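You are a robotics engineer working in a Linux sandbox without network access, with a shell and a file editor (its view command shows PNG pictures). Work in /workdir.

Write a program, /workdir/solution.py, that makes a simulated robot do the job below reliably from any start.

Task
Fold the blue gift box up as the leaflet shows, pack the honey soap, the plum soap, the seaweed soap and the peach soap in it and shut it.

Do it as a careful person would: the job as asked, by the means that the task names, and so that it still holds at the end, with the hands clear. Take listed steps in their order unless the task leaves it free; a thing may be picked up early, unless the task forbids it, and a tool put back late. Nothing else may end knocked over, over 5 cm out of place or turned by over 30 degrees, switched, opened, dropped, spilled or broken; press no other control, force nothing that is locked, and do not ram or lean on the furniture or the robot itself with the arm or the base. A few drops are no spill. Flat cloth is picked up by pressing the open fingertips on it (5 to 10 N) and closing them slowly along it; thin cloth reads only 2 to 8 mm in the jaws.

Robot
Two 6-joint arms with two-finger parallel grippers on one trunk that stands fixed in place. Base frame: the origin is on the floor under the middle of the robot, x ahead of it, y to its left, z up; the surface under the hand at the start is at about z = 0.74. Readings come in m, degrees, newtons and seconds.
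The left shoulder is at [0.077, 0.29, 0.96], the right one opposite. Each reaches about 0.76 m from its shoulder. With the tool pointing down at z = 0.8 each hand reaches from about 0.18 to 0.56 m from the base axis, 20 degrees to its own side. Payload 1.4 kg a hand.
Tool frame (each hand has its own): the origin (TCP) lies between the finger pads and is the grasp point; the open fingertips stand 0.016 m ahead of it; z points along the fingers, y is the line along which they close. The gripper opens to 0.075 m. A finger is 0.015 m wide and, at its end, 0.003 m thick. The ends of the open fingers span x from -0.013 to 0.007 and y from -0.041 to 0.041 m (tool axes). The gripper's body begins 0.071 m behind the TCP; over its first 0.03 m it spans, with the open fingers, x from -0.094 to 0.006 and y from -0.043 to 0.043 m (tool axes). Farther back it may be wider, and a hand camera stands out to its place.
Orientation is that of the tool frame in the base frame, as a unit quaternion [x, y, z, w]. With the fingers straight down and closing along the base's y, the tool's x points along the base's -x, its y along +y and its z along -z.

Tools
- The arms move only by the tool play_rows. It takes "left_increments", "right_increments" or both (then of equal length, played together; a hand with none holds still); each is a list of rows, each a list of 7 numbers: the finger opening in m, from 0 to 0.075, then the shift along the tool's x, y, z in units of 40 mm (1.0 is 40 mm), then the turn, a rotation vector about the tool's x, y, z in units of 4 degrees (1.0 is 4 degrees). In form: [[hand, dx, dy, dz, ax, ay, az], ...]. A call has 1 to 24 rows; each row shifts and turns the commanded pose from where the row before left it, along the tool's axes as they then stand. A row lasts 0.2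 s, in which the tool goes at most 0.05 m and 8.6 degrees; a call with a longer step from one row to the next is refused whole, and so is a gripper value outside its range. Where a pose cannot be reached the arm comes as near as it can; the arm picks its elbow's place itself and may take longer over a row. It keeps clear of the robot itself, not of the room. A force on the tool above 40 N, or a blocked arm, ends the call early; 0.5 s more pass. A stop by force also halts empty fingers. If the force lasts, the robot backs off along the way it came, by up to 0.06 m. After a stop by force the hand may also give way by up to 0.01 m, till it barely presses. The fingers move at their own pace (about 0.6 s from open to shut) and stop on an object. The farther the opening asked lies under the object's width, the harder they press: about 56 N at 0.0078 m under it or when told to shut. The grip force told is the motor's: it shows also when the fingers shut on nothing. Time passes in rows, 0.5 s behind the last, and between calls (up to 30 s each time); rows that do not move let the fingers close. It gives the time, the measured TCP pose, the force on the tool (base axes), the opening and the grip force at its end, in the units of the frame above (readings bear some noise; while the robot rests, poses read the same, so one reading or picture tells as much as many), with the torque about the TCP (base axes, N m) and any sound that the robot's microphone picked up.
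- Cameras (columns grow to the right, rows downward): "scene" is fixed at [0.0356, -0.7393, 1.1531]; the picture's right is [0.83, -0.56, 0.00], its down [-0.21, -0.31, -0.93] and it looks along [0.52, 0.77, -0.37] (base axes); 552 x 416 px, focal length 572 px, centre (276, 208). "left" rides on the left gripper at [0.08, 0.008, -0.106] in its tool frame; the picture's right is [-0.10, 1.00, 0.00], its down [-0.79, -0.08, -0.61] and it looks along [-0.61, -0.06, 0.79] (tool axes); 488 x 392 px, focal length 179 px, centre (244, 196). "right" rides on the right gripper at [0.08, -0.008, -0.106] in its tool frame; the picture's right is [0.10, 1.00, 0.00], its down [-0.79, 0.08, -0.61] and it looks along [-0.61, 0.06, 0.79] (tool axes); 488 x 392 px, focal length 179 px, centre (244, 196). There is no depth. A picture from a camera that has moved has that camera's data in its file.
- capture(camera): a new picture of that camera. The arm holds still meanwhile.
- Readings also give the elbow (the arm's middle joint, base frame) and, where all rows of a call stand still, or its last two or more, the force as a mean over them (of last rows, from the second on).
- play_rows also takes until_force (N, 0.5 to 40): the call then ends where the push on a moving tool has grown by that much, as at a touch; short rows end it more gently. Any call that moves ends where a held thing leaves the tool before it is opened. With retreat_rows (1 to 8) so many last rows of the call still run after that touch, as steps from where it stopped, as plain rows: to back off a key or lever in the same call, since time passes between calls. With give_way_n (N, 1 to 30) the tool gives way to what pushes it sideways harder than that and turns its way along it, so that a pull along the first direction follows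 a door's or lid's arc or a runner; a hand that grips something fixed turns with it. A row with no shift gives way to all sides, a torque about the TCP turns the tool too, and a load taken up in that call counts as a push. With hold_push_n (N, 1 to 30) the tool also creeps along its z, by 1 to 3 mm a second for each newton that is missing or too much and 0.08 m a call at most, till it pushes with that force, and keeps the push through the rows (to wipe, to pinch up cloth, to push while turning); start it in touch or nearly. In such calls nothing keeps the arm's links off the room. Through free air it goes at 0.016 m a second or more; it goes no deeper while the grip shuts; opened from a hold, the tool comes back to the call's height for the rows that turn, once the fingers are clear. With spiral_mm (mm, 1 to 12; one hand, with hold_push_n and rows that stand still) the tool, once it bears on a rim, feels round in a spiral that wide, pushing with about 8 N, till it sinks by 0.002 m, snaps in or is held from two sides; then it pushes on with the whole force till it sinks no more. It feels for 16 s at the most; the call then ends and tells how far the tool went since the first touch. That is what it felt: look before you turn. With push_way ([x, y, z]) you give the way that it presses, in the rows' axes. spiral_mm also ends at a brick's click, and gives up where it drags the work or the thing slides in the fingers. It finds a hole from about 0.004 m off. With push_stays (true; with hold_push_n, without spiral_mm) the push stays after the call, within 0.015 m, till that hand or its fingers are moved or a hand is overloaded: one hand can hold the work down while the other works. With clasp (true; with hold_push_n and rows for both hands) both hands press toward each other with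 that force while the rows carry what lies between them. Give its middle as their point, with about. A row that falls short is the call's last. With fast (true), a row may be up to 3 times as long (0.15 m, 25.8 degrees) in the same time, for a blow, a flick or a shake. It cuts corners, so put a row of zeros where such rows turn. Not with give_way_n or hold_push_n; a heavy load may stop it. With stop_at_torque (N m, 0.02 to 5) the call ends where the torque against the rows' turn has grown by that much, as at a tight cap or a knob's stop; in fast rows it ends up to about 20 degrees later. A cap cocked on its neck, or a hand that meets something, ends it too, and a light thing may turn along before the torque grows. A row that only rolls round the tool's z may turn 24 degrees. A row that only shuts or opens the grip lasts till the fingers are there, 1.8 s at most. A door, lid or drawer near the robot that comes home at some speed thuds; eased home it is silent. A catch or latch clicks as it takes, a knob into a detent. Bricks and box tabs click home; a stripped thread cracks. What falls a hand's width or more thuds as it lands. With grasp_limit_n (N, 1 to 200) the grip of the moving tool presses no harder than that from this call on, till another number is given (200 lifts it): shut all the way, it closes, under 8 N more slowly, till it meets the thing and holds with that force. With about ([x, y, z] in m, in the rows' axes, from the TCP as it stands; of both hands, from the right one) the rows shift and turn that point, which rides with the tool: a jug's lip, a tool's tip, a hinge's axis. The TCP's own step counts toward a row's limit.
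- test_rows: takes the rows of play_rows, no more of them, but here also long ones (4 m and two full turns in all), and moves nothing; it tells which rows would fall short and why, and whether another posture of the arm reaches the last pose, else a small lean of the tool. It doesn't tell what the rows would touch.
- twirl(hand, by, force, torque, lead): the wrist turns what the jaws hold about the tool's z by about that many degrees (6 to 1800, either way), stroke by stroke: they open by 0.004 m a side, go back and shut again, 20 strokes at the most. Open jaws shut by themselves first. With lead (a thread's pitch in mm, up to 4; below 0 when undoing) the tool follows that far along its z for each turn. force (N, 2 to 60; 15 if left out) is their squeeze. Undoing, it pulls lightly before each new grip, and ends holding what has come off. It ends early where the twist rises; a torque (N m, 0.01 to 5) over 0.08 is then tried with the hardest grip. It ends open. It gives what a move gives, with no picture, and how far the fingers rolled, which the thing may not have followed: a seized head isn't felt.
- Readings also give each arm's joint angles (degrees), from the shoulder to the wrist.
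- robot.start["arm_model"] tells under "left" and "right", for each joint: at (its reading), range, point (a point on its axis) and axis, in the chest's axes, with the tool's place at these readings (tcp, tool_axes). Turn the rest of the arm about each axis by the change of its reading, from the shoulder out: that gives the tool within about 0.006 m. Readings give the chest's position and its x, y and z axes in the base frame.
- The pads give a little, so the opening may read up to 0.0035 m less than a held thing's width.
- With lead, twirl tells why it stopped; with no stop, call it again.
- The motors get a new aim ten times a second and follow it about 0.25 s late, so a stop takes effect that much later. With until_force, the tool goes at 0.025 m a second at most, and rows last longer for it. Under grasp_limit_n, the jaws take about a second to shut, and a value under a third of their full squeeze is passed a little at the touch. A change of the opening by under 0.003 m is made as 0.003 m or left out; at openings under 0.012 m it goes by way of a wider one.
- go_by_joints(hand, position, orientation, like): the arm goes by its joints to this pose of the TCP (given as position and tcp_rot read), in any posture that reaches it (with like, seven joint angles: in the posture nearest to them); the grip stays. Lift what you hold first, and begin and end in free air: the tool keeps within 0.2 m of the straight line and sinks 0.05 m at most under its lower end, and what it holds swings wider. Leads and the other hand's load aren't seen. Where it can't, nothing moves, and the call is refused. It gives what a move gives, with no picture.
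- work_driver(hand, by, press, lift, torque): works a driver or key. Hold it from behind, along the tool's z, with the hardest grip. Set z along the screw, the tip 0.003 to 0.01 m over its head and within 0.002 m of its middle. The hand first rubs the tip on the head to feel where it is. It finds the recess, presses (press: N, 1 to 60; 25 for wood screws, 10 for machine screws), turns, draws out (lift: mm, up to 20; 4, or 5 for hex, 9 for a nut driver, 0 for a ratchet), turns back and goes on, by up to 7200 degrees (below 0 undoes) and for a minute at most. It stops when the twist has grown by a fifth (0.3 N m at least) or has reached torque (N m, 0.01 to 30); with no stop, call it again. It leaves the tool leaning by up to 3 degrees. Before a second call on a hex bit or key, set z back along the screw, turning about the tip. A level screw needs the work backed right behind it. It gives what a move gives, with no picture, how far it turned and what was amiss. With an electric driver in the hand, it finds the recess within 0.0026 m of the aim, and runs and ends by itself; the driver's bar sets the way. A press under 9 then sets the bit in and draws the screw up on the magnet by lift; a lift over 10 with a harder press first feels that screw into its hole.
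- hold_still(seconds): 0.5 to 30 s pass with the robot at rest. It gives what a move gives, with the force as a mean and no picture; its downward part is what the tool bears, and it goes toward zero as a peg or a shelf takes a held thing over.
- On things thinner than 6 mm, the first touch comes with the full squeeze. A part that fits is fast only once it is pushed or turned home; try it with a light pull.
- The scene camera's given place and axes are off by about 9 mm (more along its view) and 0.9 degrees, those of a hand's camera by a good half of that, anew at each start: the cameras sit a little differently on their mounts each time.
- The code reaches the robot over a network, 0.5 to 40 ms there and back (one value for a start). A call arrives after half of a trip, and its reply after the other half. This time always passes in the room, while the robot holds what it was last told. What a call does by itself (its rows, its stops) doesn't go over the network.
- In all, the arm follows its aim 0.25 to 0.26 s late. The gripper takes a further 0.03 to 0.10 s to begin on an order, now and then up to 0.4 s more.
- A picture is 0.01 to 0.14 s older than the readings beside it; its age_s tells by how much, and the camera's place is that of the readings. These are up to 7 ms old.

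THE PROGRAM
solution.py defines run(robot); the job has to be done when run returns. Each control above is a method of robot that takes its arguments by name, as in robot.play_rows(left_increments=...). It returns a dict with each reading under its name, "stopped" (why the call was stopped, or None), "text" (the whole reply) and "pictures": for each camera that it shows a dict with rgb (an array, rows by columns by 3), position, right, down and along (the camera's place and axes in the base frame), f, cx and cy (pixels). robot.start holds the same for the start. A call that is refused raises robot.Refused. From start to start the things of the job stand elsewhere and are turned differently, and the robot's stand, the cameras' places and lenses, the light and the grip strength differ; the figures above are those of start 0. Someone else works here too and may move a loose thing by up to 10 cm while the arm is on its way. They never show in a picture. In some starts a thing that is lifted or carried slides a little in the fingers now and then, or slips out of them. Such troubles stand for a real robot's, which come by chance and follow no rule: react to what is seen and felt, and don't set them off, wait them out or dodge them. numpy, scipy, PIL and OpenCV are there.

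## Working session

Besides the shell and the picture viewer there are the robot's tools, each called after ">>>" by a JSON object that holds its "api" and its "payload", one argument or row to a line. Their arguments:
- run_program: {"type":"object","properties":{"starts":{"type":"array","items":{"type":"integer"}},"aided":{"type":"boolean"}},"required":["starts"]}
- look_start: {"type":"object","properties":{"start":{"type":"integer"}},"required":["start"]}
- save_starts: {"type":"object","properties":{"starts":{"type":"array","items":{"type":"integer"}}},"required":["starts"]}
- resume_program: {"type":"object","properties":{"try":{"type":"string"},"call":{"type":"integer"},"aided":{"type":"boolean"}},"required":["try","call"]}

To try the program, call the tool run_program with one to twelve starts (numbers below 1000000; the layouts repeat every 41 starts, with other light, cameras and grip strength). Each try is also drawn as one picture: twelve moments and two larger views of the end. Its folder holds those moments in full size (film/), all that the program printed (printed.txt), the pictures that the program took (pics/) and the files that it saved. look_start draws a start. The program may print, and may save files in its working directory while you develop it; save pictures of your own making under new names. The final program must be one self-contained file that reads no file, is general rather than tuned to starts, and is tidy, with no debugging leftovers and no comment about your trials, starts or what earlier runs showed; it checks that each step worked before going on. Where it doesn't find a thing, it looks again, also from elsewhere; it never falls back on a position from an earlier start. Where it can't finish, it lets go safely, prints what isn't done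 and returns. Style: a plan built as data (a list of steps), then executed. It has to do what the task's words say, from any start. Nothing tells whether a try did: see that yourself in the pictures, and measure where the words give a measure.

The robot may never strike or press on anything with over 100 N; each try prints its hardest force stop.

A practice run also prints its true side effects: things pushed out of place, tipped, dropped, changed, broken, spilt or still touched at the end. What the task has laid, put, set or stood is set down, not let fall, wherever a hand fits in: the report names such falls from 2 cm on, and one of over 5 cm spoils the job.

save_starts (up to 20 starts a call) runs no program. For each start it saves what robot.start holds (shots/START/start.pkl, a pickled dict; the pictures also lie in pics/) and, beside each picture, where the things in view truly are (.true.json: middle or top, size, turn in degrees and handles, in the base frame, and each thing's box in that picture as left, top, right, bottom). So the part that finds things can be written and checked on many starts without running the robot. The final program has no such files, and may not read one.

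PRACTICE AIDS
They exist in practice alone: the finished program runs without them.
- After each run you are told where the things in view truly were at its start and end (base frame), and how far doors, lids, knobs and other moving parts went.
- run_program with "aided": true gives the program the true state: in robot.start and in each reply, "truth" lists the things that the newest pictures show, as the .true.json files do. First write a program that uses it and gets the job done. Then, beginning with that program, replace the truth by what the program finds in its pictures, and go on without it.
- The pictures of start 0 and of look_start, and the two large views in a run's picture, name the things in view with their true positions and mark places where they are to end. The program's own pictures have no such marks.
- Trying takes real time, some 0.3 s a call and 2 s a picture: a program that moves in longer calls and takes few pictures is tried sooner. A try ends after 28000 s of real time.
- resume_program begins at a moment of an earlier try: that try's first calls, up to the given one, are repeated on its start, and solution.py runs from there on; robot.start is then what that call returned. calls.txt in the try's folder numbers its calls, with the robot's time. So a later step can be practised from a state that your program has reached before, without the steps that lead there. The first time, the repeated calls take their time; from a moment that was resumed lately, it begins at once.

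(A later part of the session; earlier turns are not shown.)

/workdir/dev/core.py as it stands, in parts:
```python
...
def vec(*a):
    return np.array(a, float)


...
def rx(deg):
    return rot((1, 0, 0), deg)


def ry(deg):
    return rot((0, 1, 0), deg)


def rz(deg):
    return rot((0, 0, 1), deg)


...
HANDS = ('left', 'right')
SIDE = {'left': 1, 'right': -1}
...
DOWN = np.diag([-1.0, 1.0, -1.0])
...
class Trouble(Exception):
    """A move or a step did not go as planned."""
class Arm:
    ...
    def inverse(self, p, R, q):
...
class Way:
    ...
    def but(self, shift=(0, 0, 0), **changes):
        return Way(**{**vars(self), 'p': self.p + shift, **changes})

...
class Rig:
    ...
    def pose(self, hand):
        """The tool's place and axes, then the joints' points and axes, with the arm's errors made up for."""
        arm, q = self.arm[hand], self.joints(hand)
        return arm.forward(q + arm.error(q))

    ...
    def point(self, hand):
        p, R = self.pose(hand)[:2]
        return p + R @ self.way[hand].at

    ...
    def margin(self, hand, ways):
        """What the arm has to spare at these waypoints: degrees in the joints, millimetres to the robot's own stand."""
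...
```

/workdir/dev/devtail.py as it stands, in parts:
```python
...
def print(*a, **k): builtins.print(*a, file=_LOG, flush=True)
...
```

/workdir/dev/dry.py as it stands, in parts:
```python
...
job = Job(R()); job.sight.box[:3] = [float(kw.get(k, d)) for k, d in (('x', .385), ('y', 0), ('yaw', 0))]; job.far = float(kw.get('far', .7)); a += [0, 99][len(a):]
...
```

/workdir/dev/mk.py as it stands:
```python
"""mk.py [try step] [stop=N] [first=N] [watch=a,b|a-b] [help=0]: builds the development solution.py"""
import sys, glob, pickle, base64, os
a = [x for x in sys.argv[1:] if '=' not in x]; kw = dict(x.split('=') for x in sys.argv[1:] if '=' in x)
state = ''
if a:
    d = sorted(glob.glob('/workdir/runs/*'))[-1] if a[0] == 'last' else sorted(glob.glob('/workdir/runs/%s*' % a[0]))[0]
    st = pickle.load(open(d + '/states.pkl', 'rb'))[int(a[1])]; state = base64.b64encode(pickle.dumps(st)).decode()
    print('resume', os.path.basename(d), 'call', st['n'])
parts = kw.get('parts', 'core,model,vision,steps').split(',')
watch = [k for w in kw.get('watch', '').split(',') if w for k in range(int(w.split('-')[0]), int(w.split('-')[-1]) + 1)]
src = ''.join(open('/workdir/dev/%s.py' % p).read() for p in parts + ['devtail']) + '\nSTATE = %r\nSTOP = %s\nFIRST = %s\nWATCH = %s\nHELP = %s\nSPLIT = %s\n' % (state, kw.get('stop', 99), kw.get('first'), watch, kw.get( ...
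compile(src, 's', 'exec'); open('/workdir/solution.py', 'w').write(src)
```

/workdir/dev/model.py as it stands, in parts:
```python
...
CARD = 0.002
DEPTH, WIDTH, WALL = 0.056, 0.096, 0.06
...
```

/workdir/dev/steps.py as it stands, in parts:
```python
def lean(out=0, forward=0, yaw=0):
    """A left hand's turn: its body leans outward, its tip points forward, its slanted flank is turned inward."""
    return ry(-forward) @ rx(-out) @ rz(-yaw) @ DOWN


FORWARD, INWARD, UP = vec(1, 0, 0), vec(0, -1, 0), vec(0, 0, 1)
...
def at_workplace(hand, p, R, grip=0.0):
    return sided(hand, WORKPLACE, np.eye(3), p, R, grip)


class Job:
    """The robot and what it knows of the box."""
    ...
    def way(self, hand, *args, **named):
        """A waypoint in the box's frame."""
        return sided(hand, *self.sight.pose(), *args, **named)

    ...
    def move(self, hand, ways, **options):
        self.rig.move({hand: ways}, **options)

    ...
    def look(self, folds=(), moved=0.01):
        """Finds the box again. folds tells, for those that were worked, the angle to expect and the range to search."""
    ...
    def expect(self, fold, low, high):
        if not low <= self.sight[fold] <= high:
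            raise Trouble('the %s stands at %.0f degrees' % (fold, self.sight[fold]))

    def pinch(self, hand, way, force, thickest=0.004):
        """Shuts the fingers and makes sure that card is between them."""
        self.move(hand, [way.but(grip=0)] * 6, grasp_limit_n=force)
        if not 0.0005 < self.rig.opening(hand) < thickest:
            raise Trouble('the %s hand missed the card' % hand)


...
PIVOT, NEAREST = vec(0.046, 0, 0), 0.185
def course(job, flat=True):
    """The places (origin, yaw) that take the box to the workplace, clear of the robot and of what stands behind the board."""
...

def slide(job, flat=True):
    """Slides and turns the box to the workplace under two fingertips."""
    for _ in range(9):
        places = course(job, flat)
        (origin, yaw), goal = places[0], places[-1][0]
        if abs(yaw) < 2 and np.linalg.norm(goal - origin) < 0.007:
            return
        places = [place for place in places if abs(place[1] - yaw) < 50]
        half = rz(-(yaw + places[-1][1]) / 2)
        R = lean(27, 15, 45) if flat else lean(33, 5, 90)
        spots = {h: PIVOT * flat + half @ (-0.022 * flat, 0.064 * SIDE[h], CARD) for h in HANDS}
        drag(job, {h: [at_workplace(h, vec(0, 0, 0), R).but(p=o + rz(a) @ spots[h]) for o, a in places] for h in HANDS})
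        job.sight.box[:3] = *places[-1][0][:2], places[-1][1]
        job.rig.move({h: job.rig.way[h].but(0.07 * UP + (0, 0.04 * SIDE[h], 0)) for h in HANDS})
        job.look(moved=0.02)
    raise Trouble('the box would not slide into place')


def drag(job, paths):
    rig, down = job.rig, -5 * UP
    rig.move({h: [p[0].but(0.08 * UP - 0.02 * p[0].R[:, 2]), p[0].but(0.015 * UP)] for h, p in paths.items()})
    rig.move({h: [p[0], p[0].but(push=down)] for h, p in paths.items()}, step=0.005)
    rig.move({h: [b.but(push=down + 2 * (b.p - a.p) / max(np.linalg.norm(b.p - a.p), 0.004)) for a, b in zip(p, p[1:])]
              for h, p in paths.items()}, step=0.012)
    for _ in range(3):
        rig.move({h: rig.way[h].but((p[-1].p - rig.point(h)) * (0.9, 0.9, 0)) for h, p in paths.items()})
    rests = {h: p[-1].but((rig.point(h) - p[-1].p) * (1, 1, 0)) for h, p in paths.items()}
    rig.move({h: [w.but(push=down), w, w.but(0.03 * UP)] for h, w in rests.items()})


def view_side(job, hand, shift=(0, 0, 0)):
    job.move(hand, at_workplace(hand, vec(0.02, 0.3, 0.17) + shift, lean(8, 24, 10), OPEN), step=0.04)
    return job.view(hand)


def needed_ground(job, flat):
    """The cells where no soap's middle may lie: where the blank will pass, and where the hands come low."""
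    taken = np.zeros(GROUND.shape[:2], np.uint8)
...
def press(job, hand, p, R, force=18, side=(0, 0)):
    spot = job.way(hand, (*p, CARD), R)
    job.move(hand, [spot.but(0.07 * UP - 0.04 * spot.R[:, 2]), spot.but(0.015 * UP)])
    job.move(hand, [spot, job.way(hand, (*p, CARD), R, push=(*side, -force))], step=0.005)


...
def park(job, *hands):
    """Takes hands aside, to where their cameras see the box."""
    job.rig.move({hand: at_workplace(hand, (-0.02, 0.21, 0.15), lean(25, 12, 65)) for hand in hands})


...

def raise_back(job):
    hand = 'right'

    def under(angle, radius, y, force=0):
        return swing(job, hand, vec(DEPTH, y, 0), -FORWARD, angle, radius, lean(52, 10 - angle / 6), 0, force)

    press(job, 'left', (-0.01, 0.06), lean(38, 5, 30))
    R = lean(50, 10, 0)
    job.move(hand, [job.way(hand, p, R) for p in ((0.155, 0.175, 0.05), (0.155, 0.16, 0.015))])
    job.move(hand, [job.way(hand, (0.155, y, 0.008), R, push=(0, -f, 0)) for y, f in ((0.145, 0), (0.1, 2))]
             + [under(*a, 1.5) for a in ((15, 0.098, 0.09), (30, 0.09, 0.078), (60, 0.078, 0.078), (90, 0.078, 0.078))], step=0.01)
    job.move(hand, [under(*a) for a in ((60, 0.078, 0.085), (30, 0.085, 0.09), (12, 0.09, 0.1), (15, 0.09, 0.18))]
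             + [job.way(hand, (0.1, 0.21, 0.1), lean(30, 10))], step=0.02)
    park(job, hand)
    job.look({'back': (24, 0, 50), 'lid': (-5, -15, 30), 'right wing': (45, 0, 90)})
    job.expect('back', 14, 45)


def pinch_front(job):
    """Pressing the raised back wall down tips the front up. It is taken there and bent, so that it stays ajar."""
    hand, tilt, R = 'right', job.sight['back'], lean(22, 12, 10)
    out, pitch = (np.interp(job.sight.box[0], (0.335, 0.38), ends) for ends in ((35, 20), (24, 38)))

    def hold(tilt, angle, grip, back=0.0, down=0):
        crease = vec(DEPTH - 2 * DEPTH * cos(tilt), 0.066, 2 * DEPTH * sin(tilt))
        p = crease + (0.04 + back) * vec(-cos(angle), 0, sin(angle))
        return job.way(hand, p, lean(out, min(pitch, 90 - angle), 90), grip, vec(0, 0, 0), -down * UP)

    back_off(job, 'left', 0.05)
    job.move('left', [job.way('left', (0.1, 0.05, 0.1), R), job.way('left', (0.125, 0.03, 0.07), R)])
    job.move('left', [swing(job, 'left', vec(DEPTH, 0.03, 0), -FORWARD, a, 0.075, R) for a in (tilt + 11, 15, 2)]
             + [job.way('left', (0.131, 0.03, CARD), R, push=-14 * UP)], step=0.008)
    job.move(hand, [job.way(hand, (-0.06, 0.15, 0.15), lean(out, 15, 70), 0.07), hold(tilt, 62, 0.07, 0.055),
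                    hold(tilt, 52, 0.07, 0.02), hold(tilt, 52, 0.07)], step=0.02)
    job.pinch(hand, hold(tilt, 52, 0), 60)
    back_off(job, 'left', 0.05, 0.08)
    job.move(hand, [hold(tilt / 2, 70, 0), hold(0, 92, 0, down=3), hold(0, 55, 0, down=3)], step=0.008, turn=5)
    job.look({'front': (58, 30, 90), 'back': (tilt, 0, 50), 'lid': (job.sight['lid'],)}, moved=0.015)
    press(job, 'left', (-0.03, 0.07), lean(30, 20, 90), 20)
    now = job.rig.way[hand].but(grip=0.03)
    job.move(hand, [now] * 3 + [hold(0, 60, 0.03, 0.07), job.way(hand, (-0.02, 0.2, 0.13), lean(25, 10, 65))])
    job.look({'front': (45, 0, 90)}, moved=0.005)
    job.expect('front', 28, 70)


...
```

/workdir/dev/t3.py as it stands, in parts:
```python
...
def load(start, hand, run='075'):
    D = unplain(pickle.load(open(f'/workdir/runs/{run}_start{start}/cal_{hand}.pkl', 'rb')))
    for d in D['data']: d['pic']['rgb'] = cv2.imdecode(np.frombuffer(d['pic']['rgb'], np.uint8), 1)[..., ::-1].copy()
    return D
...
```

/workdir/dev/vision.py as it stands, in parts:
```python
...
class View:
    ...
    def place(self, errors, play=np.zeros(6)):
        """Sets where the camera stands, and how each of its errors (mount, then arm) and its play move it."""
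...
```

View /workdir/v/a.png

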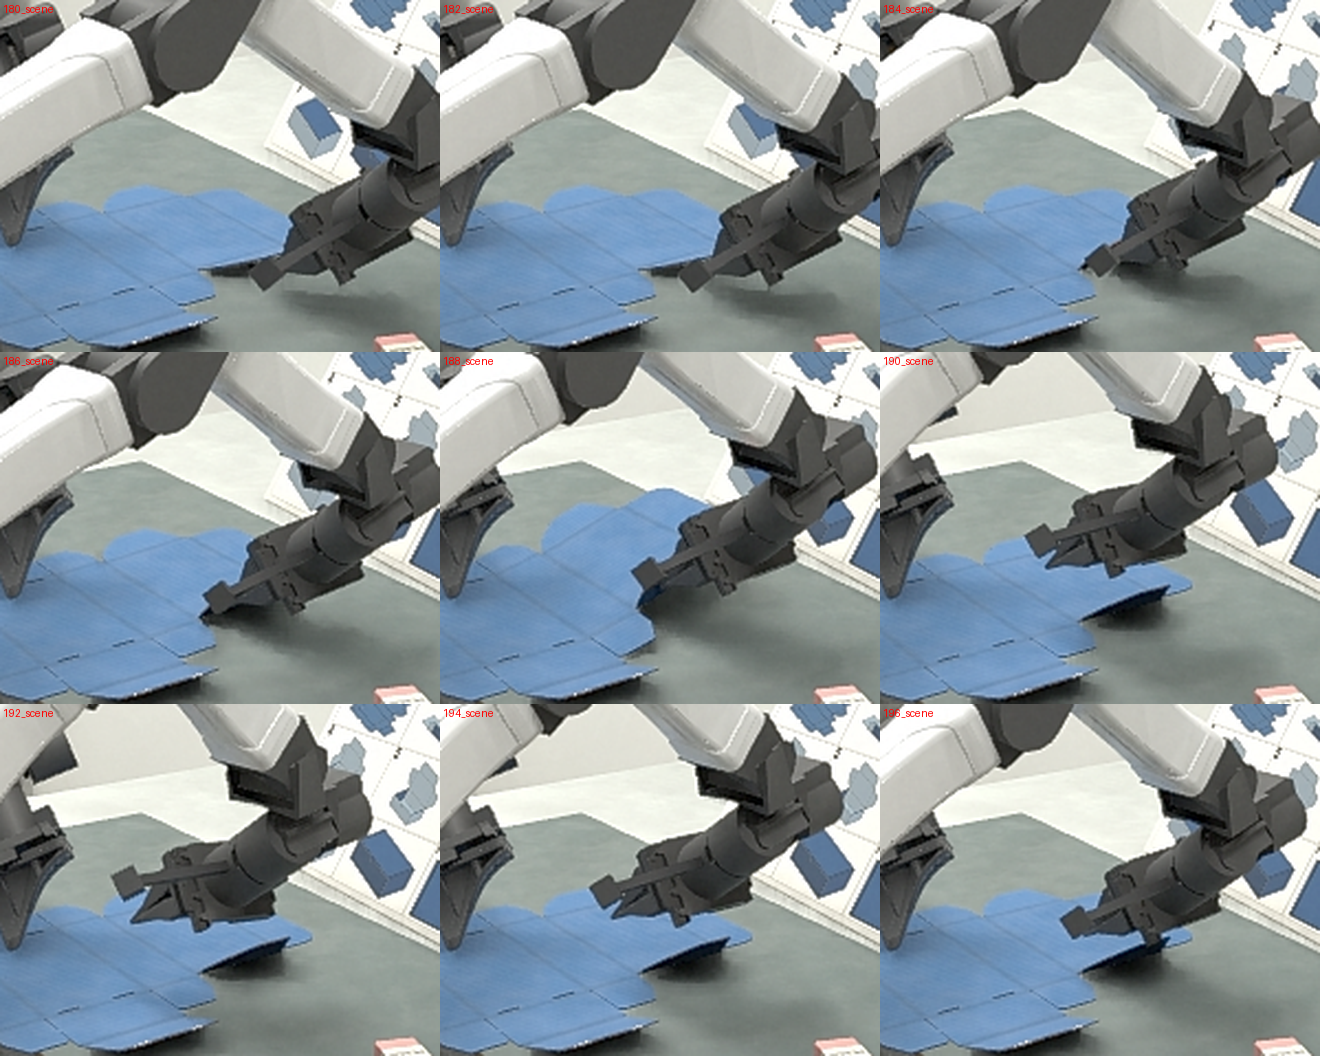

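```bash
cd /workdir && python - <<'E'
p='dev/steps.py'; s=open(p).read()
a=s.index("def raise_back(job):"); b=s.index("def pinch_front(job):")
s=s[:a]+'''def raise_back(job):
    """Takes the lifted wing between the fingers and swings lid and back wall up by it, so that they stay ajar."""
    hand, hinge = 'right', DEPTH * FORWARD

    def hold(angle=0, grip=0.0, y=0.103, z=0.013):
        p = hinge + ry(-angle) @ (0.12, y, z)
        return job.way(hand, p, ry(-angle) @ lean(50), grip, vec(0.002, grip / 2, 0.016))

    press(job, 'left', (-0.01, 0.06), lean(38, 5, 30))
    job.move(hand, [hold(0, 0.05, y, z) for y, z in ((0.2, 0.07), (0.185, 0.012), (0.17, 0.005))])
    job.move(hand, [hold(0, 0.05, 0.125, 0.004)] + [hold(0, grip) for grip in (0.05, 0.04, 0.03, 0.02, 0.01)], step=0.012)
    job.pinch(hand, hold(), 30)
    job.move(hand, [hold(angle) for angle in (*range(10, 71, 10), 55, 40, 26)], turn=6)
    job.move(hand, [hold(26, 0.025)] * 3 + [hold(26, 0.025, 0.165, 0.06)])
    park(job, hand)
    job.look({'back': (24, 0, 50), 'lid': (0, -15, 30), 'right wing': (30, 0, 90)})
    job.expect('back', 14, 45)


'''+s[b:]
open(p,'w').write(s)
E
cat dev/dry.py | head -80
```

```text
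"""dry.py [first step] [last step] : follows the waypoints ideally and reports tight spots"""
import sys, pickle; sys.path.insert(0, '/workdir/dev')
import numpy as np
from fitcoll import frames, gap, stack, centres
SP = np.load('/workdir/dev/spheres.npy'); SP[SP[:, 0] == 3, 4] += .006
kw = dict(x.split('=') for x in sys.argv[1:] if '=' in x); a = [int(x) for x in sys.argv[1:] if '=' not in x]
exec(''.join(open('/workdir/dev/%s.py' % p).read() for p in ['core', 'model', 'vision', 'steps']))
import cv2
def cloud(g, h):
    P = []; N = []
    for s in (1, -1):
        for d in np.linspace(0.022, .087, 8):
            for x in np.linspace(.007, -.003 - 1.045 * d, 6):
                for y in (g / 2, g / 2 + .003 + .27 * d * (1 - .5 * (.007 - x) / .1)): P.append((x, s * y, .016 - d)); N.append('finger')
    for x in np.linspace(-.094, .006, 6):
        for y in np.linspace(-.047, .047, 7):
            for z in (-.071, -.1): P.append((x, y, z)); N.append('palm')
    for x in (-.014, .014):
        for y in (-.014, .014):
            for z in (-.014, .014): P.append((.085 + x, y + .008 * SIDE[h], -.11 + z)); N.append('cam')
    for x in np.linspace(0, .08, 6): P.append((x, 0, -.105)); N.append('rod')
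    return np.array(P), N
def panel_dist(P, folds):
    out = {}
    for n, (R, t) in panel_frames(folds).items():
        L = (P - t) @ R; poly = (np.array(PANELS[n][3]) * 1000).astype(np.float32)
        d = np.array([max(0, -cv2.pointPolygonTest(poly, (float(x * 1000), float(y * 1000)), True)) for x, y in L[:, :2]]) / 1000
        out[n] = np.hypot(d, L[:, 2] - .001)
    return out
LOW = []
class Dry(Rig):
    def move(s, ways, **k):
        ways = {h: w if isinstance(w, list) else [w] for h, w in ways.items()}; bad = {}
        def note(key, v, lim):
            if v < lim: bad[key] = min(bad.get(key, 999), round(v))
        for k in range(max(map(len, ways.values()))):
            ends = {h: w[min(k, len(w) - 1)] for h, w in ways.items()}
            for f in (.25, .5, .75, 1):
                now = {h: s.way[h].toward(ends[h], f) if h in ends else s.way[h] for h in HANDS}; F = {}
                for h, w in now.items():
                    q, e = s.arm[h].inverse(w.p - w.R @ w.at, w.R, s.q[h])
                    if e > 1e-3: q, e = min([(q, e), s.arm[h].inverse(w.p - w.R @ w.at, w.R, s.joints(h))], key=lambda r: r[1])
                    s.q[h] = q if e < 1e-3 else s.joints(h); F[h] = stack([frames(h, q)])
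                    if h not in ends: continue
                    r = s.arm[h].range; m = np.minimum(q - r[:, 0], r[:, 1] - q)
                    note(h[0] + ' IK', -e * 1000, -1); note('%s J%d' % (h[0], m.argmin() + 1), m.min(), 10)
                    P, N = cloud(w.grip, h); P = (P - w.at) @ w.R.T + w.p; C = centres(F[h], SP)[0][SP[:, 0] < 3]
                    rad = np.r_[np.zeros(len(P)), SP[SP[:, 0] < 3, 4]]; P = np.r_[P, C]; N = N + ['wrist'] * len(C)
                    if K < 30: LOW.append((((np.r_[P, [w.p]] - job.sight.pose()[0]) @ job.sight.pose()[1]) - np.outer(np.r_[rad, 0], UP)))
                    z = (P[:, 2] - rad - BOARD) * 1000; z[np.array(N) == 'finger'] += 22; note(h[0] + ' low ' + N[z.argmin()], z.min(), 25)
                    note(h[0] + ' near', (P[:, 0] - rad)[P[:, 2] < .88].min() * 1000 if (P[:, 2] < .88).any() else 999, 175)
                    for n, d in panel_dist((P - job.sight.pose()[0]) @ job.sight.pose()[1], folds()).items():
                        d = (d - rad) * 1000; i = d.argmin()
                        if panel_frames(folds())[n][0][2, 2] < .99: note('%s %s/%s' % (h[0], N[i], n), d[i], 8)
                note('GAP', gap(F['left'], F['right'], SP)[0] * 1000, 25)
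            s.way.update(ends)
        if any('IK' in k for k in bad): bad = {k: v for k, v in bad.items() if 'IK' in k or ' J' in k}
        if 'all' not in kw: bad = {k: v for k, v in bad.items() if 'finger/' not in k}
        if bad and a[0] <= K: f = sys._getframe(1); f = f.f_back if f.f_code.co_name == 'move' else f; print('   ', f.f_code.co_name, f.f_lineno - OFF, bad)
    clicks = property(lambda s: 2, lambda s, v: None)
    def torque(s, h): return np.zeros(3)
    def point(s, h): return s.way[h].p
    def push(s, h): return s.way[h].push
    def opening(s, h): return s.way[h].grip if h in s.way else .075
OFF = 0
class R: start = pickle.load(open('/workdir/shots/0/start.pkl', 'rb')); T = None
Rig = Dry
def folds(): return dict(zip(FOLDS, job.sight.box[3:]))
def look(s, folds=(), **k):
    for f, v in dict(folds).items(): s.sight[f] = v[0]
    return [None] * 3
Job.look = look; Job.view = lambda s, c: type('V', (), dict(ground=lambda s: np.ones((3,) + GROUND.shape[:2])))(); Job.expect = lambda *a: None
Job.pinch = lambda s, h, w, *a: s.move(h, w.but(grip=0))
holds_soap = lambda *a: True
_aside = set_aside
def set_aside(*a): _aside(*a); kw['sx'] = .42; print('  aside')
class SoapFinder:
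    def __init__(s, v, n): s.n = n
    def lying(s, f=0): return vec(float(kw.get('sx', .45)), .36 * (1 if s.n in ('honey', 'seaweed') else -1), float(kw.get('sa', 30)), BOARD)
    def refine(s, p, x, st): return 1, 1, x
```

```bash
cd /workdir && sed -n 80,100p dev/dry.py; python dev/dry.py 7 7 q=1; python dev/dry.py 7 7 q=1 x=.34 far=.62; python dev/mk.py 077 7 watch=7 split=0
```

```text
    def refine(s, p, x, st): return 1, 1, x
    def settle(s, x): return 1, 1, x
job = Job(R()); job.sight.box[:3] = [float(kw.get(k, d)) for k, d in (('x', .385), ('y', 0), ('yaw', 0))]; job.far = float(kw.get('far', .7)); a += [0, 99][len(a):]
for K, (name, action, *args) in enumerate(PLAN):
    if K > a[1]: break
    if K >= a[0] and 'q' not in kw: print(K, name)
    if action is survey:
        for p, turn in SURVEY: job.rig.move({hand: at_workplace(hand, p, lean(*turn), OPEN) for hand in HANDS})
    elif action is make_room: view_side(job, args[0])
    else: action(job, *args)
    raise_back 1001 {'r IK': -13, 'r J4': 5, 'r J3': 3}
    raise_back 1002 {'r IK': -5, 'r J3': 7}
    <lambda> 73 {'r IK': -3}
resume 077_start23 call 139
```

```bash
cd /workdir && cat > dev/h0.py <<'E'
import sys, pickle, numpy as np
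exec(''.join(open('/workdir/dev/%s.py' % p).read() for p in ['core', 'model', 'vision', 'steps']))
class R0: start = pickle.load(open('/workdir/shots/0/start.pkl', 'rb'))
job = Job(R0()); job.sight.box[:3] = .385, 0, 0; rig = job.rig
np.set_printoptions(precision=3, suppress=True, linewidth=200)
def qs(hand, ways):
    arm = rig.arm[hand]; q = arm.at; out = []
    for w in ways:
        q, e = arm.inverse(w.p - w.R @ w.at, w.R, q); out.append(np.r_[q, e * 1000])
    return np.array(out)
E
cat > /tmp/a.py <<'E'
exec(open('/workdir/dev/h0.py').read())
print(rig.arm['right'].range.T)
def hold(angle, out, phi, x=.12):
    return job.way('right', DEPTH*FORWARD + ry(-angle) @ (x, .103, .013), ry(-angle) @ rx(-out) @ ry(phi) @ DOWN)
print(qs('right',[hold(a,50,0) for a in range(0,71,10)]).round())
for out in (35,42,50):
  for phi in (-20,-10,0,10,20,30):
    r=[]
    for x in (.34,.392):
        job.sight.box[0]=x; r.append([round(rig.margin('right',[hold(a,out,phi) for a in range(0,b+1,10)])) for b in (0,30,50,70)])
    print(out,phi,r)
E
python /tmp/a.py
```

```text
[[-148.  -88.    2.  -88.    2. -118.]
 [ 173.  118.  175.   88.  178.  118.]]
[[  6.  91.  14.  67.  40.  10.   3.]
 [  6. 118.   2.  88.  40.   6. 263.]
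 [  6. 118.   2.  88.  41.   3. 289.]
 [  6. 118.   2.  88.  40.   1. 314.]
 [  7. 118.   2.  88.  40.  -2. 338.]
 [  7. 118.   2.  88.  39.  -4. 362.]
 [  7. 118.   2.  88.  38.  -7. 383.]
 [  7. 118.   2.  88.  37. -10. 404.]]
35 -20 [[61, 44, 15, -188], [60, 57, 22, -110]]
35 -10 [[57, 55, 32, -22], [47, 47, 44, 5]]
35 0 [[38, 38, 38, 19], [-13, -13, -13, -13]]
35 10 [[-9, -9, -9, -9], [-45, -45, -45, -45]]
35 20 [[-39, -39, -39, -39], [-73, -320, -366, -411]]
35 30 [[-72, -72, -72, -72], [-104, -104, -351, -393]]
42 -20 [[54, 44, 10, -195], [53, 53, 19, -117]]
42 -10 [[49, 49, 33, -32], [49, 49, 42, 3]]
42 0 [[41, 41, 41, 20], [-10, -338, -388, -435]]
42 10 [[-8, -299, -355, -408], [-44, -44, -44, -44]]
42 20 [[-37, -37, -37, -37], [-74, -74, -74, -74]]
42 30 [[-75, -75, -75, -75], [-103, -103, -340, -381]]
50 -20 [[46, 39, 5, -198], [45, 45, 14, -122]]
50 -10 [[41, 41, 31, -40], [41, 41, 38, 2]]
50 0 [[38, 38, 38, 21], [-8, -317, -364, -405]]
50 10 [[-7, -278, -330, -379], [-40, -40, -40, -40]]
50 20 [[-37, -37, -37, -37], [-75, -75, -75, -75]]
50 30 [[-75, -75, -75, -75], [-100, -100, -325, -364]]
```

```bash
cd /workdir && python - <<'E'
p='dev/steps.py'; s=open(p).read()
s=s.replace('''    hand, hinge = 'right', DEPTH * FORWARD
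''','''    hand, hinge = 'right', DEPTH * FORWARD
    R = rx(-50) @ lean(0, np.interp(job.sight.box[0], (0.34, 0.39), (2, 11)))
''').replace("(0.12, y, z)\n        return job.way(hand, p, ry(-angle) @ lean(50), grip","(0.116, y, z)\n        return job.way(hand, p, ry(-0.9 * angle) @ R, grip")
open(p,'w').write(s)
E
python dev/dry.py 7 7 q=1 x=.392; python dev/dry.py 7 7 q=1 x=.34 far=.62; python dev/mk.py 077 7 watch=7 split=0
```

```text
resume 077_start23 call 139
```

>>> {"api": "resume_program", "payload": {
  "try": "077_start23",
  "call": 139,
  "aided": true
}}

```text
start 23: the program ran to its end; ended at 374 s after 148 calls; force stops 0; side effects: none; picture: runs/079_start23/film.png
truly, at the start (base frame, m): blue gift box middle [0.444, -0.01, 0.75], turned -90.0 degrees; honey soap middle [0.576, 0.369, 0.758], turned -109.0 degrees; blue gift box inside top [0.448, -0.01, 0.751], turned -90.0 degrees; plum soap middle [0.37, -0.324, 0.758], turned -51.0 degrees; seaweed soap middle [0.493, 0.327, 0.758], turned 129.0 degrees; peach soap middle [0.5, -0.272, 0.758], turned 41.0 degrees; blue gift box right front ear middle [0.36, -0.128, 0.75], turned to -0.0 degrees (shut 90.0, open 0.0); blue gift box front wall middle [0.358, -0.01, 0.75], turned to 0.0 degrees (shut 90.0, open 0.0); blue gift box right outer wall middle [0.444, -0.136, 0.75], turned to 0.0 degrees (shut 90.0, open 0.0); blue gift box right wall top middle [0.444, -0.168, 0.75], turned to -0.0 degrees (shut 90.0, open 0.0); blue gift box left front ear middle [0.36, 0.108, 0.75], turned to -0.0 degrees (shut 90.0, open 0.0); blue gift box right inner wall middle [0.444, -0.2, 0.75], turned to -0.0 degrees (shut 90.0, open 0.0); blue gift box left outer wall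 middle [0.444, 0.116, 0.75], turned to 0.0 degrees (shut 90.0, open 0.0); blue gift box right back ear middle [0.528, -0.128, 0.75], turned to 0.0 degrees (shut 90.0, open 0.0); blue gift box back wall middle [0.53, -0.01, 0.75], turned to -0.0 degrees (shut 90.0, open 0.0); gift box work board middle [0.528, -0.01, 0.744], turned -90.0 degrees
truly, at the end (base frame, m): blue gift box middle [0.393, 0.004, 0.75], turned -92.0 degrees; honey soap middle [0.576, 0.369, 0.758], turned -109.0 degrees; blue gift box inside top [0.397, 0.004, 0.751], turned -92.0 degrees; plum soap middle [0.447, -0.35, 0.758], turned -22.0 degrees; seaweed soap middle [0.493, 0.327, 0.758], turned 129.0 degrees; peach soap middle [0.547, -0.339, 0.758], turned 71.0 degrees; blue gift box left front ear middle [0.32, 0.125, 0.769], turned to 0.0 degrees (shut 90.0, open 0.0); blue gift box right lid wing middle [0.494, -0.108, 0.856], turned to 23.8 degrees (shut 90.0, open 0.0); blue gift box right back ear middle [0.455, -0.117, 0.776], turned to -1.3 degrees (shut 90.0, open 0.0); blue gift box right outer wall middle [0.388, -0.122, 0.75], turned to 0.0 degrees (shut 90.0, open 0.0); blue gift box left outer wall middle [0.397, 0.13, 0.75], turned to 0.0 degrees (shut 90.0, open 0.0); blue gift box right front ear middle [0.311, -0.111, 0.769], turned to 0.0 degrees (shut 90.0, open 0.0); blue gift box right wall top middle [0.387, -0.154, 0.75], turned to 1.1 degrees (shut 90.0, open 0.0); blue gift box left wall top middle [0.399, 0.162, 0.75], turned to 1.5 degrees (shut 90.0, open 0.0); blue gift box left back ear middle [0.464, 0.119, 0.776], turned to -1.2 degrees (shut 90.0, open 0.0); blue gift box right inner wall middle [0.385, -0.184, 0.76], turned to 18.9 degrees (shut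 90.0, open 0.0)
truly, parts that move: blue gift box right front ear turns from 90 (shut) to 0 (open) degrees: -0 at the start, -0 to -0 on the way, 0 at the end; blue gift box front wall turns from 90 (shut) to 0 (open) degrees: 0 at the start, 0 to 54.9 on the way, 41.3 at the end; blue gift box right outer wall turns from 90 (shut) to 0 (open) degrees: 0 at the start, 0 to 0.3 on the way, 0 at the end; blue gift box right wall top turns from 90 (shut) to 0 (open) degrees: -0 at the start, -0 to 1.1 on the way, 1.1 at the end; blue gift box left front ear turns from 90 (shut) to 0 (open) degrees: -0 at the start, -0 to -0 on the way, 0 at the end; blue gift box right inner wall turns from 90 (shut) to 0 (open) degrees: -0 at the start, -0 to 19 on the way, 18.9 at the end; blue gift box left outer wall turns from 90 (shut) to 0 (open) degrees: 0 at the start, 0 to 0.3 on the way, 0 at the end; blue gift box right back ear turns from 90 (shut) to 0 (open) degrees: 0 at the start, -2.4 to 0.2 on the way, -1.3 at the end
```

```bash
cd /workdir && dev/L 079 7; dev/L 079
```

```text
== 079_start23
STEP 7 lift the back wall #139
  m#141 press:903 l [-10  60  17] e[-2  0  0] F[0 0 0] g0.0  box [0.391, 0.003] 1.0 
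  m#143 press:904 l [-10  60   2] e[-4  1  0] F[ -1   0 -18] g0.0  box [0.391, 0.003] 1.0 
  m#145 raise_back:1002 r [ 172 -170    5] e[ 1 -1  2] F[0 0 0] g50.3  box [0.391, 0.003] 1.0 
  m#147 raise_back:1003 r [ 172 -103   13] e[-1  4  1] F[ 0 -1  0] g29.6  box [0.391, 0.003] 1.0 
  m#149 raise_back:1004 r [ 172 -103   13] e[0 2 2] F[0 0 0] g1.5  box [0.391, 0.003] 0.0 
  m#151 raise_back:1005 r [ 155 -103   63] e[-5 -2 -6] F[0 1 1] g1.5  box [0.387, 0.001] -2.0 
  m#153 raise_back:1006 r [ 134 -165  105] e[ 1  2 -3] F[-1 -1  1] g25.5  box [0.387, 0.001] -2.0 
  m#155 park:918 r [ -24 -206  150] e[ 1  2 -1] F[-1 -1  1] g0.0  box [0.387, 0.001] -2.0 
  L#158 t232 raise_back:1008 (388 -4 -2.6) [ 0.6 -4.9 -0.6] q0.92/511 B=18 L=4 rw=24
== 079_start23
STEP 7 lift the back wall #139
  L#158 t232 raise_back:1008 (388 -4 -2.6) [ 0.6 -4.9 -0.6] q0.92/511 B=18 L=4 rw=24
STEP 8 lift the front wall #158
  L#168 t252 pinch_front:1031 (387 -5 -2.3) [ 1.1 -7.1 -1.3] q0.91/472 F=86 B=20 L=0 !F 86/55
  L#174 t263 pinch_front:1035 (385 -3 -2.1) [-1.1 -5.4 -1.1] q0.88/600 F=42 !lfe -5/0
STEP 9 fold the back wall up #174
   NOTE 177 the left forearm leant on something, up to 6 N
   NOTE 178 the left forearm leant on something, up to 6 N
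   NOTE 179 the left forearm leant on something, up to 5 N
   NOTE 180 the left forearm leant on something, up to 5 N
   NOTE 181 the left forearm leant on something, up to 5 N
  L#185 t283 fold_back:1054 (404 -5 -4.0) [ 1.1 -5.  -1. ] q0.92/965 B=69 L=-15 F=42 rw=25
STEP 10 slide the box into place #185
  L#196 t295 slide:787 (394 -2 -3.4) [ 0.3 -5.6 -1.4] q0.93/1015
  L#207 t304 slide:787 (394 -2 -3.5) [ 0.2 -5.6 -1.5] q0.92/1015
  L#218 t314 slide:787 (394 -1 -3.4) [ 1.  -5.5 -1.4] q0.93/1018
  L#229 t324 slide:787 (394 -1 -3.2) [ 0.7 -5.4 -1.2] q0.92/1020
  L#240 t334 slide:787 (393 -1 -3.2) [ 0.5 -5.4 -1.2] q0.93/1014
  L#251 t344 slide:787 (393 -2 -3.2) [ 0.4 -5.6 -1.2] q0.93/1018
  L#262 t354 slide:787 (394 -1 -3.2) [ 0.7 -5.4 -1.2] q0.93/1011
  L#273 t364 slide:787 (393 -1 -3.2) [ 0.4 -5.2 -1.2] q0.93/1014
  L#284 t374 slide:787 (393 -1 -3.2) [ 0.2 -5.3 -1.2] q0.93/1009
FAILED Trouble('the box would not slide into place') []
  END rt=1 ri=19 rbe=-1 lt=2 lbe=-1 rw=24 [[0.393, 0.004, 0.75], -92.0, 0]
```

```bash
cd /workdir && dev/L 079 8 10 | head -62
```

```text
== 079_start23
STEP 8 lift the front wall #158
  m#159 back_off:909 l [-13  90  71] e[-5 -2 -5] F[0 2 2] g0.0 
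  m#160 pinch_front:1023 l [125  30  70] e[-3 -2  0] F[0 0 0] g0.0 
  m#161 pinch_front:1024 l [131  30   2] e[-6 -1  0] F[  0   0 -14] g0.0 
  m#162 pinch_front:1026 r [-75 -66  66] e[-2  2  0] F[ 1  0 -1] g70.3 
  m#163 pinch_front:1028 r [-75 -66  66] e[2 1 2] F[ 0  0 -1] g1.1 
  m#164 back_off:909 l [121  49 127] e[-6 -3 -9] F[0 1 2] g0.0 
  m#165 pinch_front:1030 r [-79 -66  33] e[-1  2 -2] F[-1 -1  0] g1.1 
  L#168 t252 pinch_front:1031 (387 -5 -2.3) [ 1.1 -7.1 -1.3] q0.91/472 F=86 B=20 L=0 !F 86/55
  m#169 press:903 l [-30  70  17] e[-3 -2  0] F[ 1  0 -2] g0.0 
  m#170 press:904 l [-30  70   2] e[-8  5 -4] F[  0   0 -22] g0.0 
  m#171 pinch_front:1034 r [ -20 -200  130] e[-2  1 -2] F[0 0 1] g0.0 
  L#174 t263 pinch_front:1035 (385 -3 -2.1) [-1.1 -5.4 -1.1] q0.88/600 F=42 !lfe -5/0
STEP 9 fold the back wall up #174
  m#175 fold_back:1046 r [ 135 -130   12] e[-3  0 -3] F[0 0 1] g0.0 
  m#176 fold_back:1047 r [ 21 -72  30] e[10  0  5] F[-3  1 -3] g0.0 
   NOTE 177 the left forearm leant on something, up to 6 N
  m#177 fold_back:1048 r [ 39 -72  47] e[-1  2  1] F[ 0 -1  0] g0.0 
   NOTE 178 the left forearm leant on something, up to 6 N
  m#178 bear:913 l [-28  68   2] e[ 2 -3  4] F[ 0  0 -4] g0.0 
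   NOTE 179 the left forearm leant on something, up to 5 N
  m#179 fold_back:1050 r [ 91 -72  42] e[-3  4  1] F[ 0 -1  0] g0.0 
   NOTE 180 the left forearm leant on something, up to 5 N
  m#180 fold_back:1051 r [ 100 -200   70] e[-4  2 -4] F[ 0 -1  1] g0.0 
   NOTE 181 the left forearm leant on something, up to 5 N
  m#181 back_off:909 l [-45  98  81] e[-4 -2 -3] F[0 1 2] g0.0 
  m#182 park:918 l [-28 213 150] e[-2 -2 -2] F[0 1 2] g0.0 r [ -13 -207  150] e[-1  1 -1] F[0 0 1] g0.0 
  L#185 t283 fold_back:1054 (404 -5 -4.0) [ 1.1 -5.  -1. ] q0.92/965 B=69 L=-15 F=42 rw=25
STEP 10 slide the box into place #185
  m#186 drag:793 l [-2 64 17] e[-4 -2  2] F[ 1  0 -1] g0.0 r [  2 -64  17] e[0 1 1] F[ 0  0 -1] g0.0 
  m#187 drag:794 l [-2 64  2] e[-3 -1  2] F[ 1  0 -6] g0.0 r [  2 -64   2] e[-1  1  2] F[ 1  1 -6] g0.0 
  m#188 drag:795 l [-26  67   2] e[ 7 -3  1] F[-3  2 -3] g0.0 r [-13 -60   2] e[ 9 -1  2] F[-3  1 -5] g0.0 
  m#189 drag:798 l [-32  70   2] e[ 7 -4  2] F[-3  2 -3] g0.0 r [-21 -59   2] e[12  0  3] F[-3  1 -4] g0.0 
  m#190 drag:798 l [-33  71   2] e[ 6 -4  1] F[-3  2 -3] g0.0 r [-24 -61   2] e[11  1  3] F[-3  0 -4] g0.0 
  m#191 drag:798 l [-33  71   2] e[ 5 -4  1] F[-3  2 -3] g0.0 r [-24 -62   2] e[11  2  2] F[-3  0 -3] g0.0 
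  m#192 drag:800 l [-27  67  32] e[-5  0 -5] F[0 1 3] g0.0 r [-13 -59  32] e[-4 -1 -7] F[-1 -1  4] g0.0 
  m#193 slide:786 l [ -4 104 102] e[-7 -3 -5] F[0 1 2] g0.0 r [   2 -103  102] e[-4  3 -5] F[-1 -2  3] g0.0 
  L#196 t295 slide:787 (394 -2 -3.4) [ 0.3 -5.6 -1.4] q0.93/1015
  m#197 drag:793 l [-2 64 17] e[-3 -3  2] F[ 1  0 -1] g0.0 r [  2 -64  17] e[0 2 1] F[0 0 0] g0.0 
  m#198 drag:794 l [-2 64  2] e[-3  0  1] F[ 0  0 -7] g0.0 r [  2 -64   2] e[0 1 2] F[ 0  1 -6] g0.0 
  m#199 drag:795 l [-15  65   2] e[ 6 -2  2] F[-3  1 -4] g0.0 r [ -4 -63   2] e[4 0 2] F[-1  1 -6] g0.0 
  m#200 drag:798 l [-21  67   2] e[ 8 -4  2] F[-4  2 -3] g0.0 r [ -7 -63   2] e[6 0 2] F[-2  1 -5] g0.0 
  m#201 drag:798 l [-23  68   2] e[ 7 -4  1] F[-4  2 -3] g0.0 r [-10 -63   2] e[9 1 2] F[-3  0 -4] g0.0 
  m#202 drag:798 l [-22  68   2] e[ 6 -4  1] F[-4  2 -3] g0.0 r [-12 -64   2] e[11  1  2] F[-3  0 -4] g0.0 
  m#203 drag:800 l [-16  65  32] e[-4  1 -6] F[0 1 3] g0.0 r [ -2 -62  32] e[-5 -2 -6] F[ 0 -1  3] g0.0 
  m#204 slide:786 l [ -3 104 102] e[-4 -1 -5] F[0 1 3] g0.0 r [   4 -104  102] e[-4  0 -5] F[ 0 -1  2] g0.0 
  L#207 t304 slide:787 (394 -2 -3.5) [ 0.2 -5.6 -1.5] q0.92/1015
  m#208 drag:793 l [-2 64 17] e[-4 -2  0] F[ 1  0 -1] g0.0 r [  2 -64  17] e[-2  1  1] F[ 0  0 -1] g0.0 
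  m#209 drag:794 l [-2 64  2] e[-4 -2  2] F[ 0  0 -6] g0.0 r [  2 -64   2] e[-1 -1  2] F[ 0  1 -7] g0.0 
  m#210 drag:795 l [-15  65   2] e[ 6 -3  1] F[-3  1 -4] g0.0 r [ -4 -63   2] e[2 0 2] F[-1  1 -6] g0.0 
  m#211 drag:798 l [-20  67   2] e[ 8 -4  2] F[-4  1 -3] g0.0 r [ -5 -63   2] e[4 0 2] F[-1  1 -6] g0.0 
  m#212 drag:798 l [-23  68   2] e[ 6 -4  1] F[-3  1 -3] g0.0 r [ -7 -63   2] e[5 0 2] F[-2  1 -5] g0.0 
  m#213 drag:798 l [-22  68   2] e[ 4 -4  1] F[-3  1 -3] g0.0 r [ -9 -63   2] e[7 1 2] F[-2  1 -5] g0.0 
  m#214 drag:800 l [-17  64  32] e[-4  1 -5] F[0 1 2] g0.0 r [ -2 -62  32] e[-4 -1 -6] F[-1 -1  3] g0.0 
  m#215 slide:786 l [ -4 104 102] e[-4 -2 -4] F[0 1 2] g0.0 r [   4 -103  102] e[-4  0 -5] F[ 0 -1  2] g0.0 
  L#218 t314 slide:787 (394 -1 -3.4) [ 1.  -5.5 -1.4] q0.93/1018
  m#219 drag:793 l [-2 64 17] e[-3 -3  1] F[ 1  0 -1] g0.0 r [  2 -64  17] e[-2  1  1] F[ 0  0 -1] g0.0 
  m#220 drag:794 l [-2 64  2] e[-4 -1  2] F[ 1  0 -7] g0.0 r [  2 -64   2] e[-1 -1  2] F[ 0  1 -7] g0.0 
  m#221 drag:795 l [-15  65   2] e[ 6 -2  1] F[-3  1 -4] g0.0 r [ -3 -63   2] e[2 0 2] F[-1  1 -6] g0.0 
  m#222 drag:798 l [-20  67   2] e[ 9 -4  2] F[-4  2 -3] g0.0 r [ -5 -63   2] e[4 0 2] F[-2  1 -6] g0.0 
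  m#223 drag:798 l [-24  68   2] e[ 8 -4  1] F[-4  2 -3] g0.0 r [ -7 -63   2] e[6 0 2] F[-2  1 -5] g0.0 
```

```bash
cd /workdir && python - <<'E'
p='dev/steps.py'; s=open(p).read()
a=s.index("def slide(job, flat=True):"); b=s.index("def view_side(")
s=s[:a]+'''def slide(job, flat=True):
    """Slides and turns the box to the workplace under two fingertips."""
    for attempt in range(9):
        places = course(job, flat)
        (origin, yaw), goal = places[0], places[-1][0]
        if max(abs(yaw) / 2, np.linalg.norm(goal - origin) / 0.006) < 1 + 0.12 * attempt:
            return
        places = [place for place in places if abs(place[1] - yaw) < 50]
        half = rz(-(yaw + places[-1][1]) / 2)
        spots = {h: PIVOT * flat + half @ (-0.022 * flat, 0.064 * SIDE[h], CARD) for h in HANDS}
        drag(job, places, spots, lean(27, 15, 45) if flat else lean(33, 5, 90))
        job.rig.move({h: job.rig.way[h].but(0.07 * UP + (0, 0.04 * SIDE[h], 0)) for h in HANDS})
        job.look()
    raise Trouble('the box would not slide into place')


def drag(job, places, spots, R):
    """Takes the box through these places by two spots of it, and draws on till it is seen at the last."""
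    rig, down = job.rig, -5 * UP
    paths = {h: [at_workplace(h, vec(0, 0, 0), R).but(p=o + rz(a) @ spots[h]) for o, a in places] for h in HANDS}
    rig.move({h: [p[0].but(0.08 * UP - 0.02 * p[0].R[:, 2]), p[0].but(0.015 * UP)] for h, p in paths.items()})
    rig.move({h: [p[0], p[0].but(push=down)] for h, p in paths.items()}, step=0.005)
    rig.move({h: [b.but(push=down + 2 * (b.p - a.p) / max(np.linalg.norm(b.p - a.p), 0.004)) for a, b in zip(p, p[1:])]
              for h, p in paths.items()}, step=0.012)
    job.sight.box[:3] = *places[-1][0][:2], places[-1][1]
    for _ in range(3):
        job.look(moved=0.02)
        origin, axes = job.sight.pose()
        short = {h: p[-1].p - origin - axes @ spots[h] for h, p in paths.items()}
        if max(map(np.linalg.norm, short.values())) < 0.004:
            break
        rig.move({h: rig.way[h].but(short[h]) for h in HANDS}, step=0.006)
    rests = {h: p[-1].but((rig.point(h) - p[-1].p) * (1, 1, 0)) for h, p in paths.items()}
    rig.move({h: [w.but(push=down), w, w.but(0.03 * UP)] for h, w in rests.items()})


'''+s[b:]
s=s.replace("job.look({'front': (58, 30, 90), 'back'","job.look({'front': (55,), 'back'")
open(p,'w').write(s)
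E
python dev/mk.py 079 9 watch=9 split=1 stop=11
```

```text
resume 079_start23 call 174
```

>>> {"api": "resume_program", "payload": {
  "try": "079_start23",
  "call": 174,
  "aided": true
}}

```text
start 23: the program ran to its end; ended at 302 s after 66 calls; force stops 0; side effects: none; picture: runs/080_start23/film.png
truly, at the start (base frame, m): blue gift box middle [0.444, -0.01, 0.75], turned -90.0 degrees; honey soap middle [0.576, 0.369, 0.758], turned -109.0 degrees; blue gift box inside top [0.448, -0.01, 0.751], turned -90.0 degrees; plum soap middle [0.37, -0.324, 0.758], turned -51.0 degrees; seaweed soap middle [0.493, 0.327, 0.758], turned 129.0 degrees; peach soap middle [0.5, -0.272, 0.758], turned 41.0 degrees; blue gift box right front ear middle [0.36, -0.128, 0.75], turned to -0.0 degrees (shut 90.0, open 0.0); blue gift box front wall middle [0.358, -0.01, 0.75], turned to 0.0 degrees (shut 90.0, open 0.0); blue gift box right outer wall middle [0.444, -0.136, 0.75], turned to 0.0 degrees (shut 90.0, open 0.0); blue gift box right wall top middle [0.444, -0.168, 0.75], turned to -0.0 degrees (shut 90.0, open 0.0); blue gift box left front ear middle [0.36, 0.108, 0.75], turned to -0.0 degrees (shut 90.0, open 0.0); blue gift box right inner wall middle [0.444, -0.2, 0.75], turned to -0.0 degrees (shut 90.0, open 0.0); blue gift box left outer wall middle [0.444, 0.116, 0.75], turned to 0.0 degrees (shut 90.0, open 0.0); blue gift box right back ear middle [0.528, -0.128, 0.75], turned to 0.0 degrees (shut 90.0, open 0.0); blue gift box back wall middle [0.53, -0.01, 0.75], turned to -0.0 degrees (shut 90.0, open 0.0); gift box work board middle [0.528, -0.01, 0.744], turned -90.0 degrees
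truly, at the end (base frame, m): blue gift box middle [0.389, 0.004, 0.75], turned -88.0 degrees; honey soap middle [0.576, 0.369, 0.758], turned -109.0 degrees; blue gift box inside top [0.393, 0.004, 0.751], turned -88.0 degrees; plum soap middle [0.447, -0.35, 0.758], turned -22.0 degrees; seaweed soap middle [0.493, 0.327, 0.758], turned 129.0 degrees; peach soap middle [0.547, -0.339, 0.758], turned 71.0 degrees; blue gift box right outer wall middle [0.392, -0.122, 0.75], turned to 0.0 degrees (shut 90.0, open 0.0); blue gift box right lid wing middle [0.495, -0.102, 0.857], turned to 24.6 degrees (shut 90.0, open 0.0); blue gift box right back ear middle [0.459, -0.113, 0.776], turned to -1.4 degrees (shut 90.0, open 0.0); blue gift box right front ear middle [0.315, -0.116, 0.769], turned to 0.0 degrees (shut 90.0, open 0.0); blue gift box left outer wall middle [0.385, 0.13, 0.75], turned to 0.0 degrees (shut 90.0, open 0.0); blue gift box left front ear middle [0.308, 0.12, 0.769], turned to 0.0 degrees (shut 90.0, open 0.0); blue gift box left back ear middle [0.452, 0.123, 0.776], turned to -1.3 degrees (shut 90.0, open 0.0); blue gift box right wall top middle [0.393, -0.155, 0.75], turned to 1.1 degrees (shut 90.0, open 0.0); blue gift box left lid wing middle [0.497, 0.116, 0.851], turned to 0.2 degrees (shut 90.0, open 0.0); blue gift box left wall top middle [0.385, 0.162, 0.75], turned to 1.5 degrees (shut 90.0, open 0.0)
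truly, parts that move: blue gift box right front ear turns from 90 (shut) to 0 (open) degrees: -0 at the start, -0 to -0 on the way, 0 at the end; blue gift box front wall turns from 90 (shut) to 0 (open) degrees: 0 at the start, 0 to 54.9 on the way, 41.4 at the end; blue gift box right outer wall turns from 90 (shut) to 0 (open) degrees: 0 at the start, 0 to 0.3 on the way, 0 at the end; blue gift box right wall top turns from 90 (shut) to 0 (open) degrees: -0 at the start, -0 to 1.1 on the way, 1.1 at the end; blue gift box left front ear turns from 90 (shut) to 0 (open) degrees: -0 at the start, -0 to -0 on the way, 0 at the end; blue gift box right inner wall turns from 90 (shut) to 0 (open) degrees: -0 at the start, -0 to 19 on the way, 18.9 at the end; blue gift box left outer wall turns from 90 (shut) to 0 (open) degrees: 0 at the start, 0 to 0.5 on the way, 0 at the end; blue gift box right back ear turns from 90 (shut) to 0 (open) degrees: 0 at the start, -2.7 to 0.2 on the way, -1.4 at the end
```

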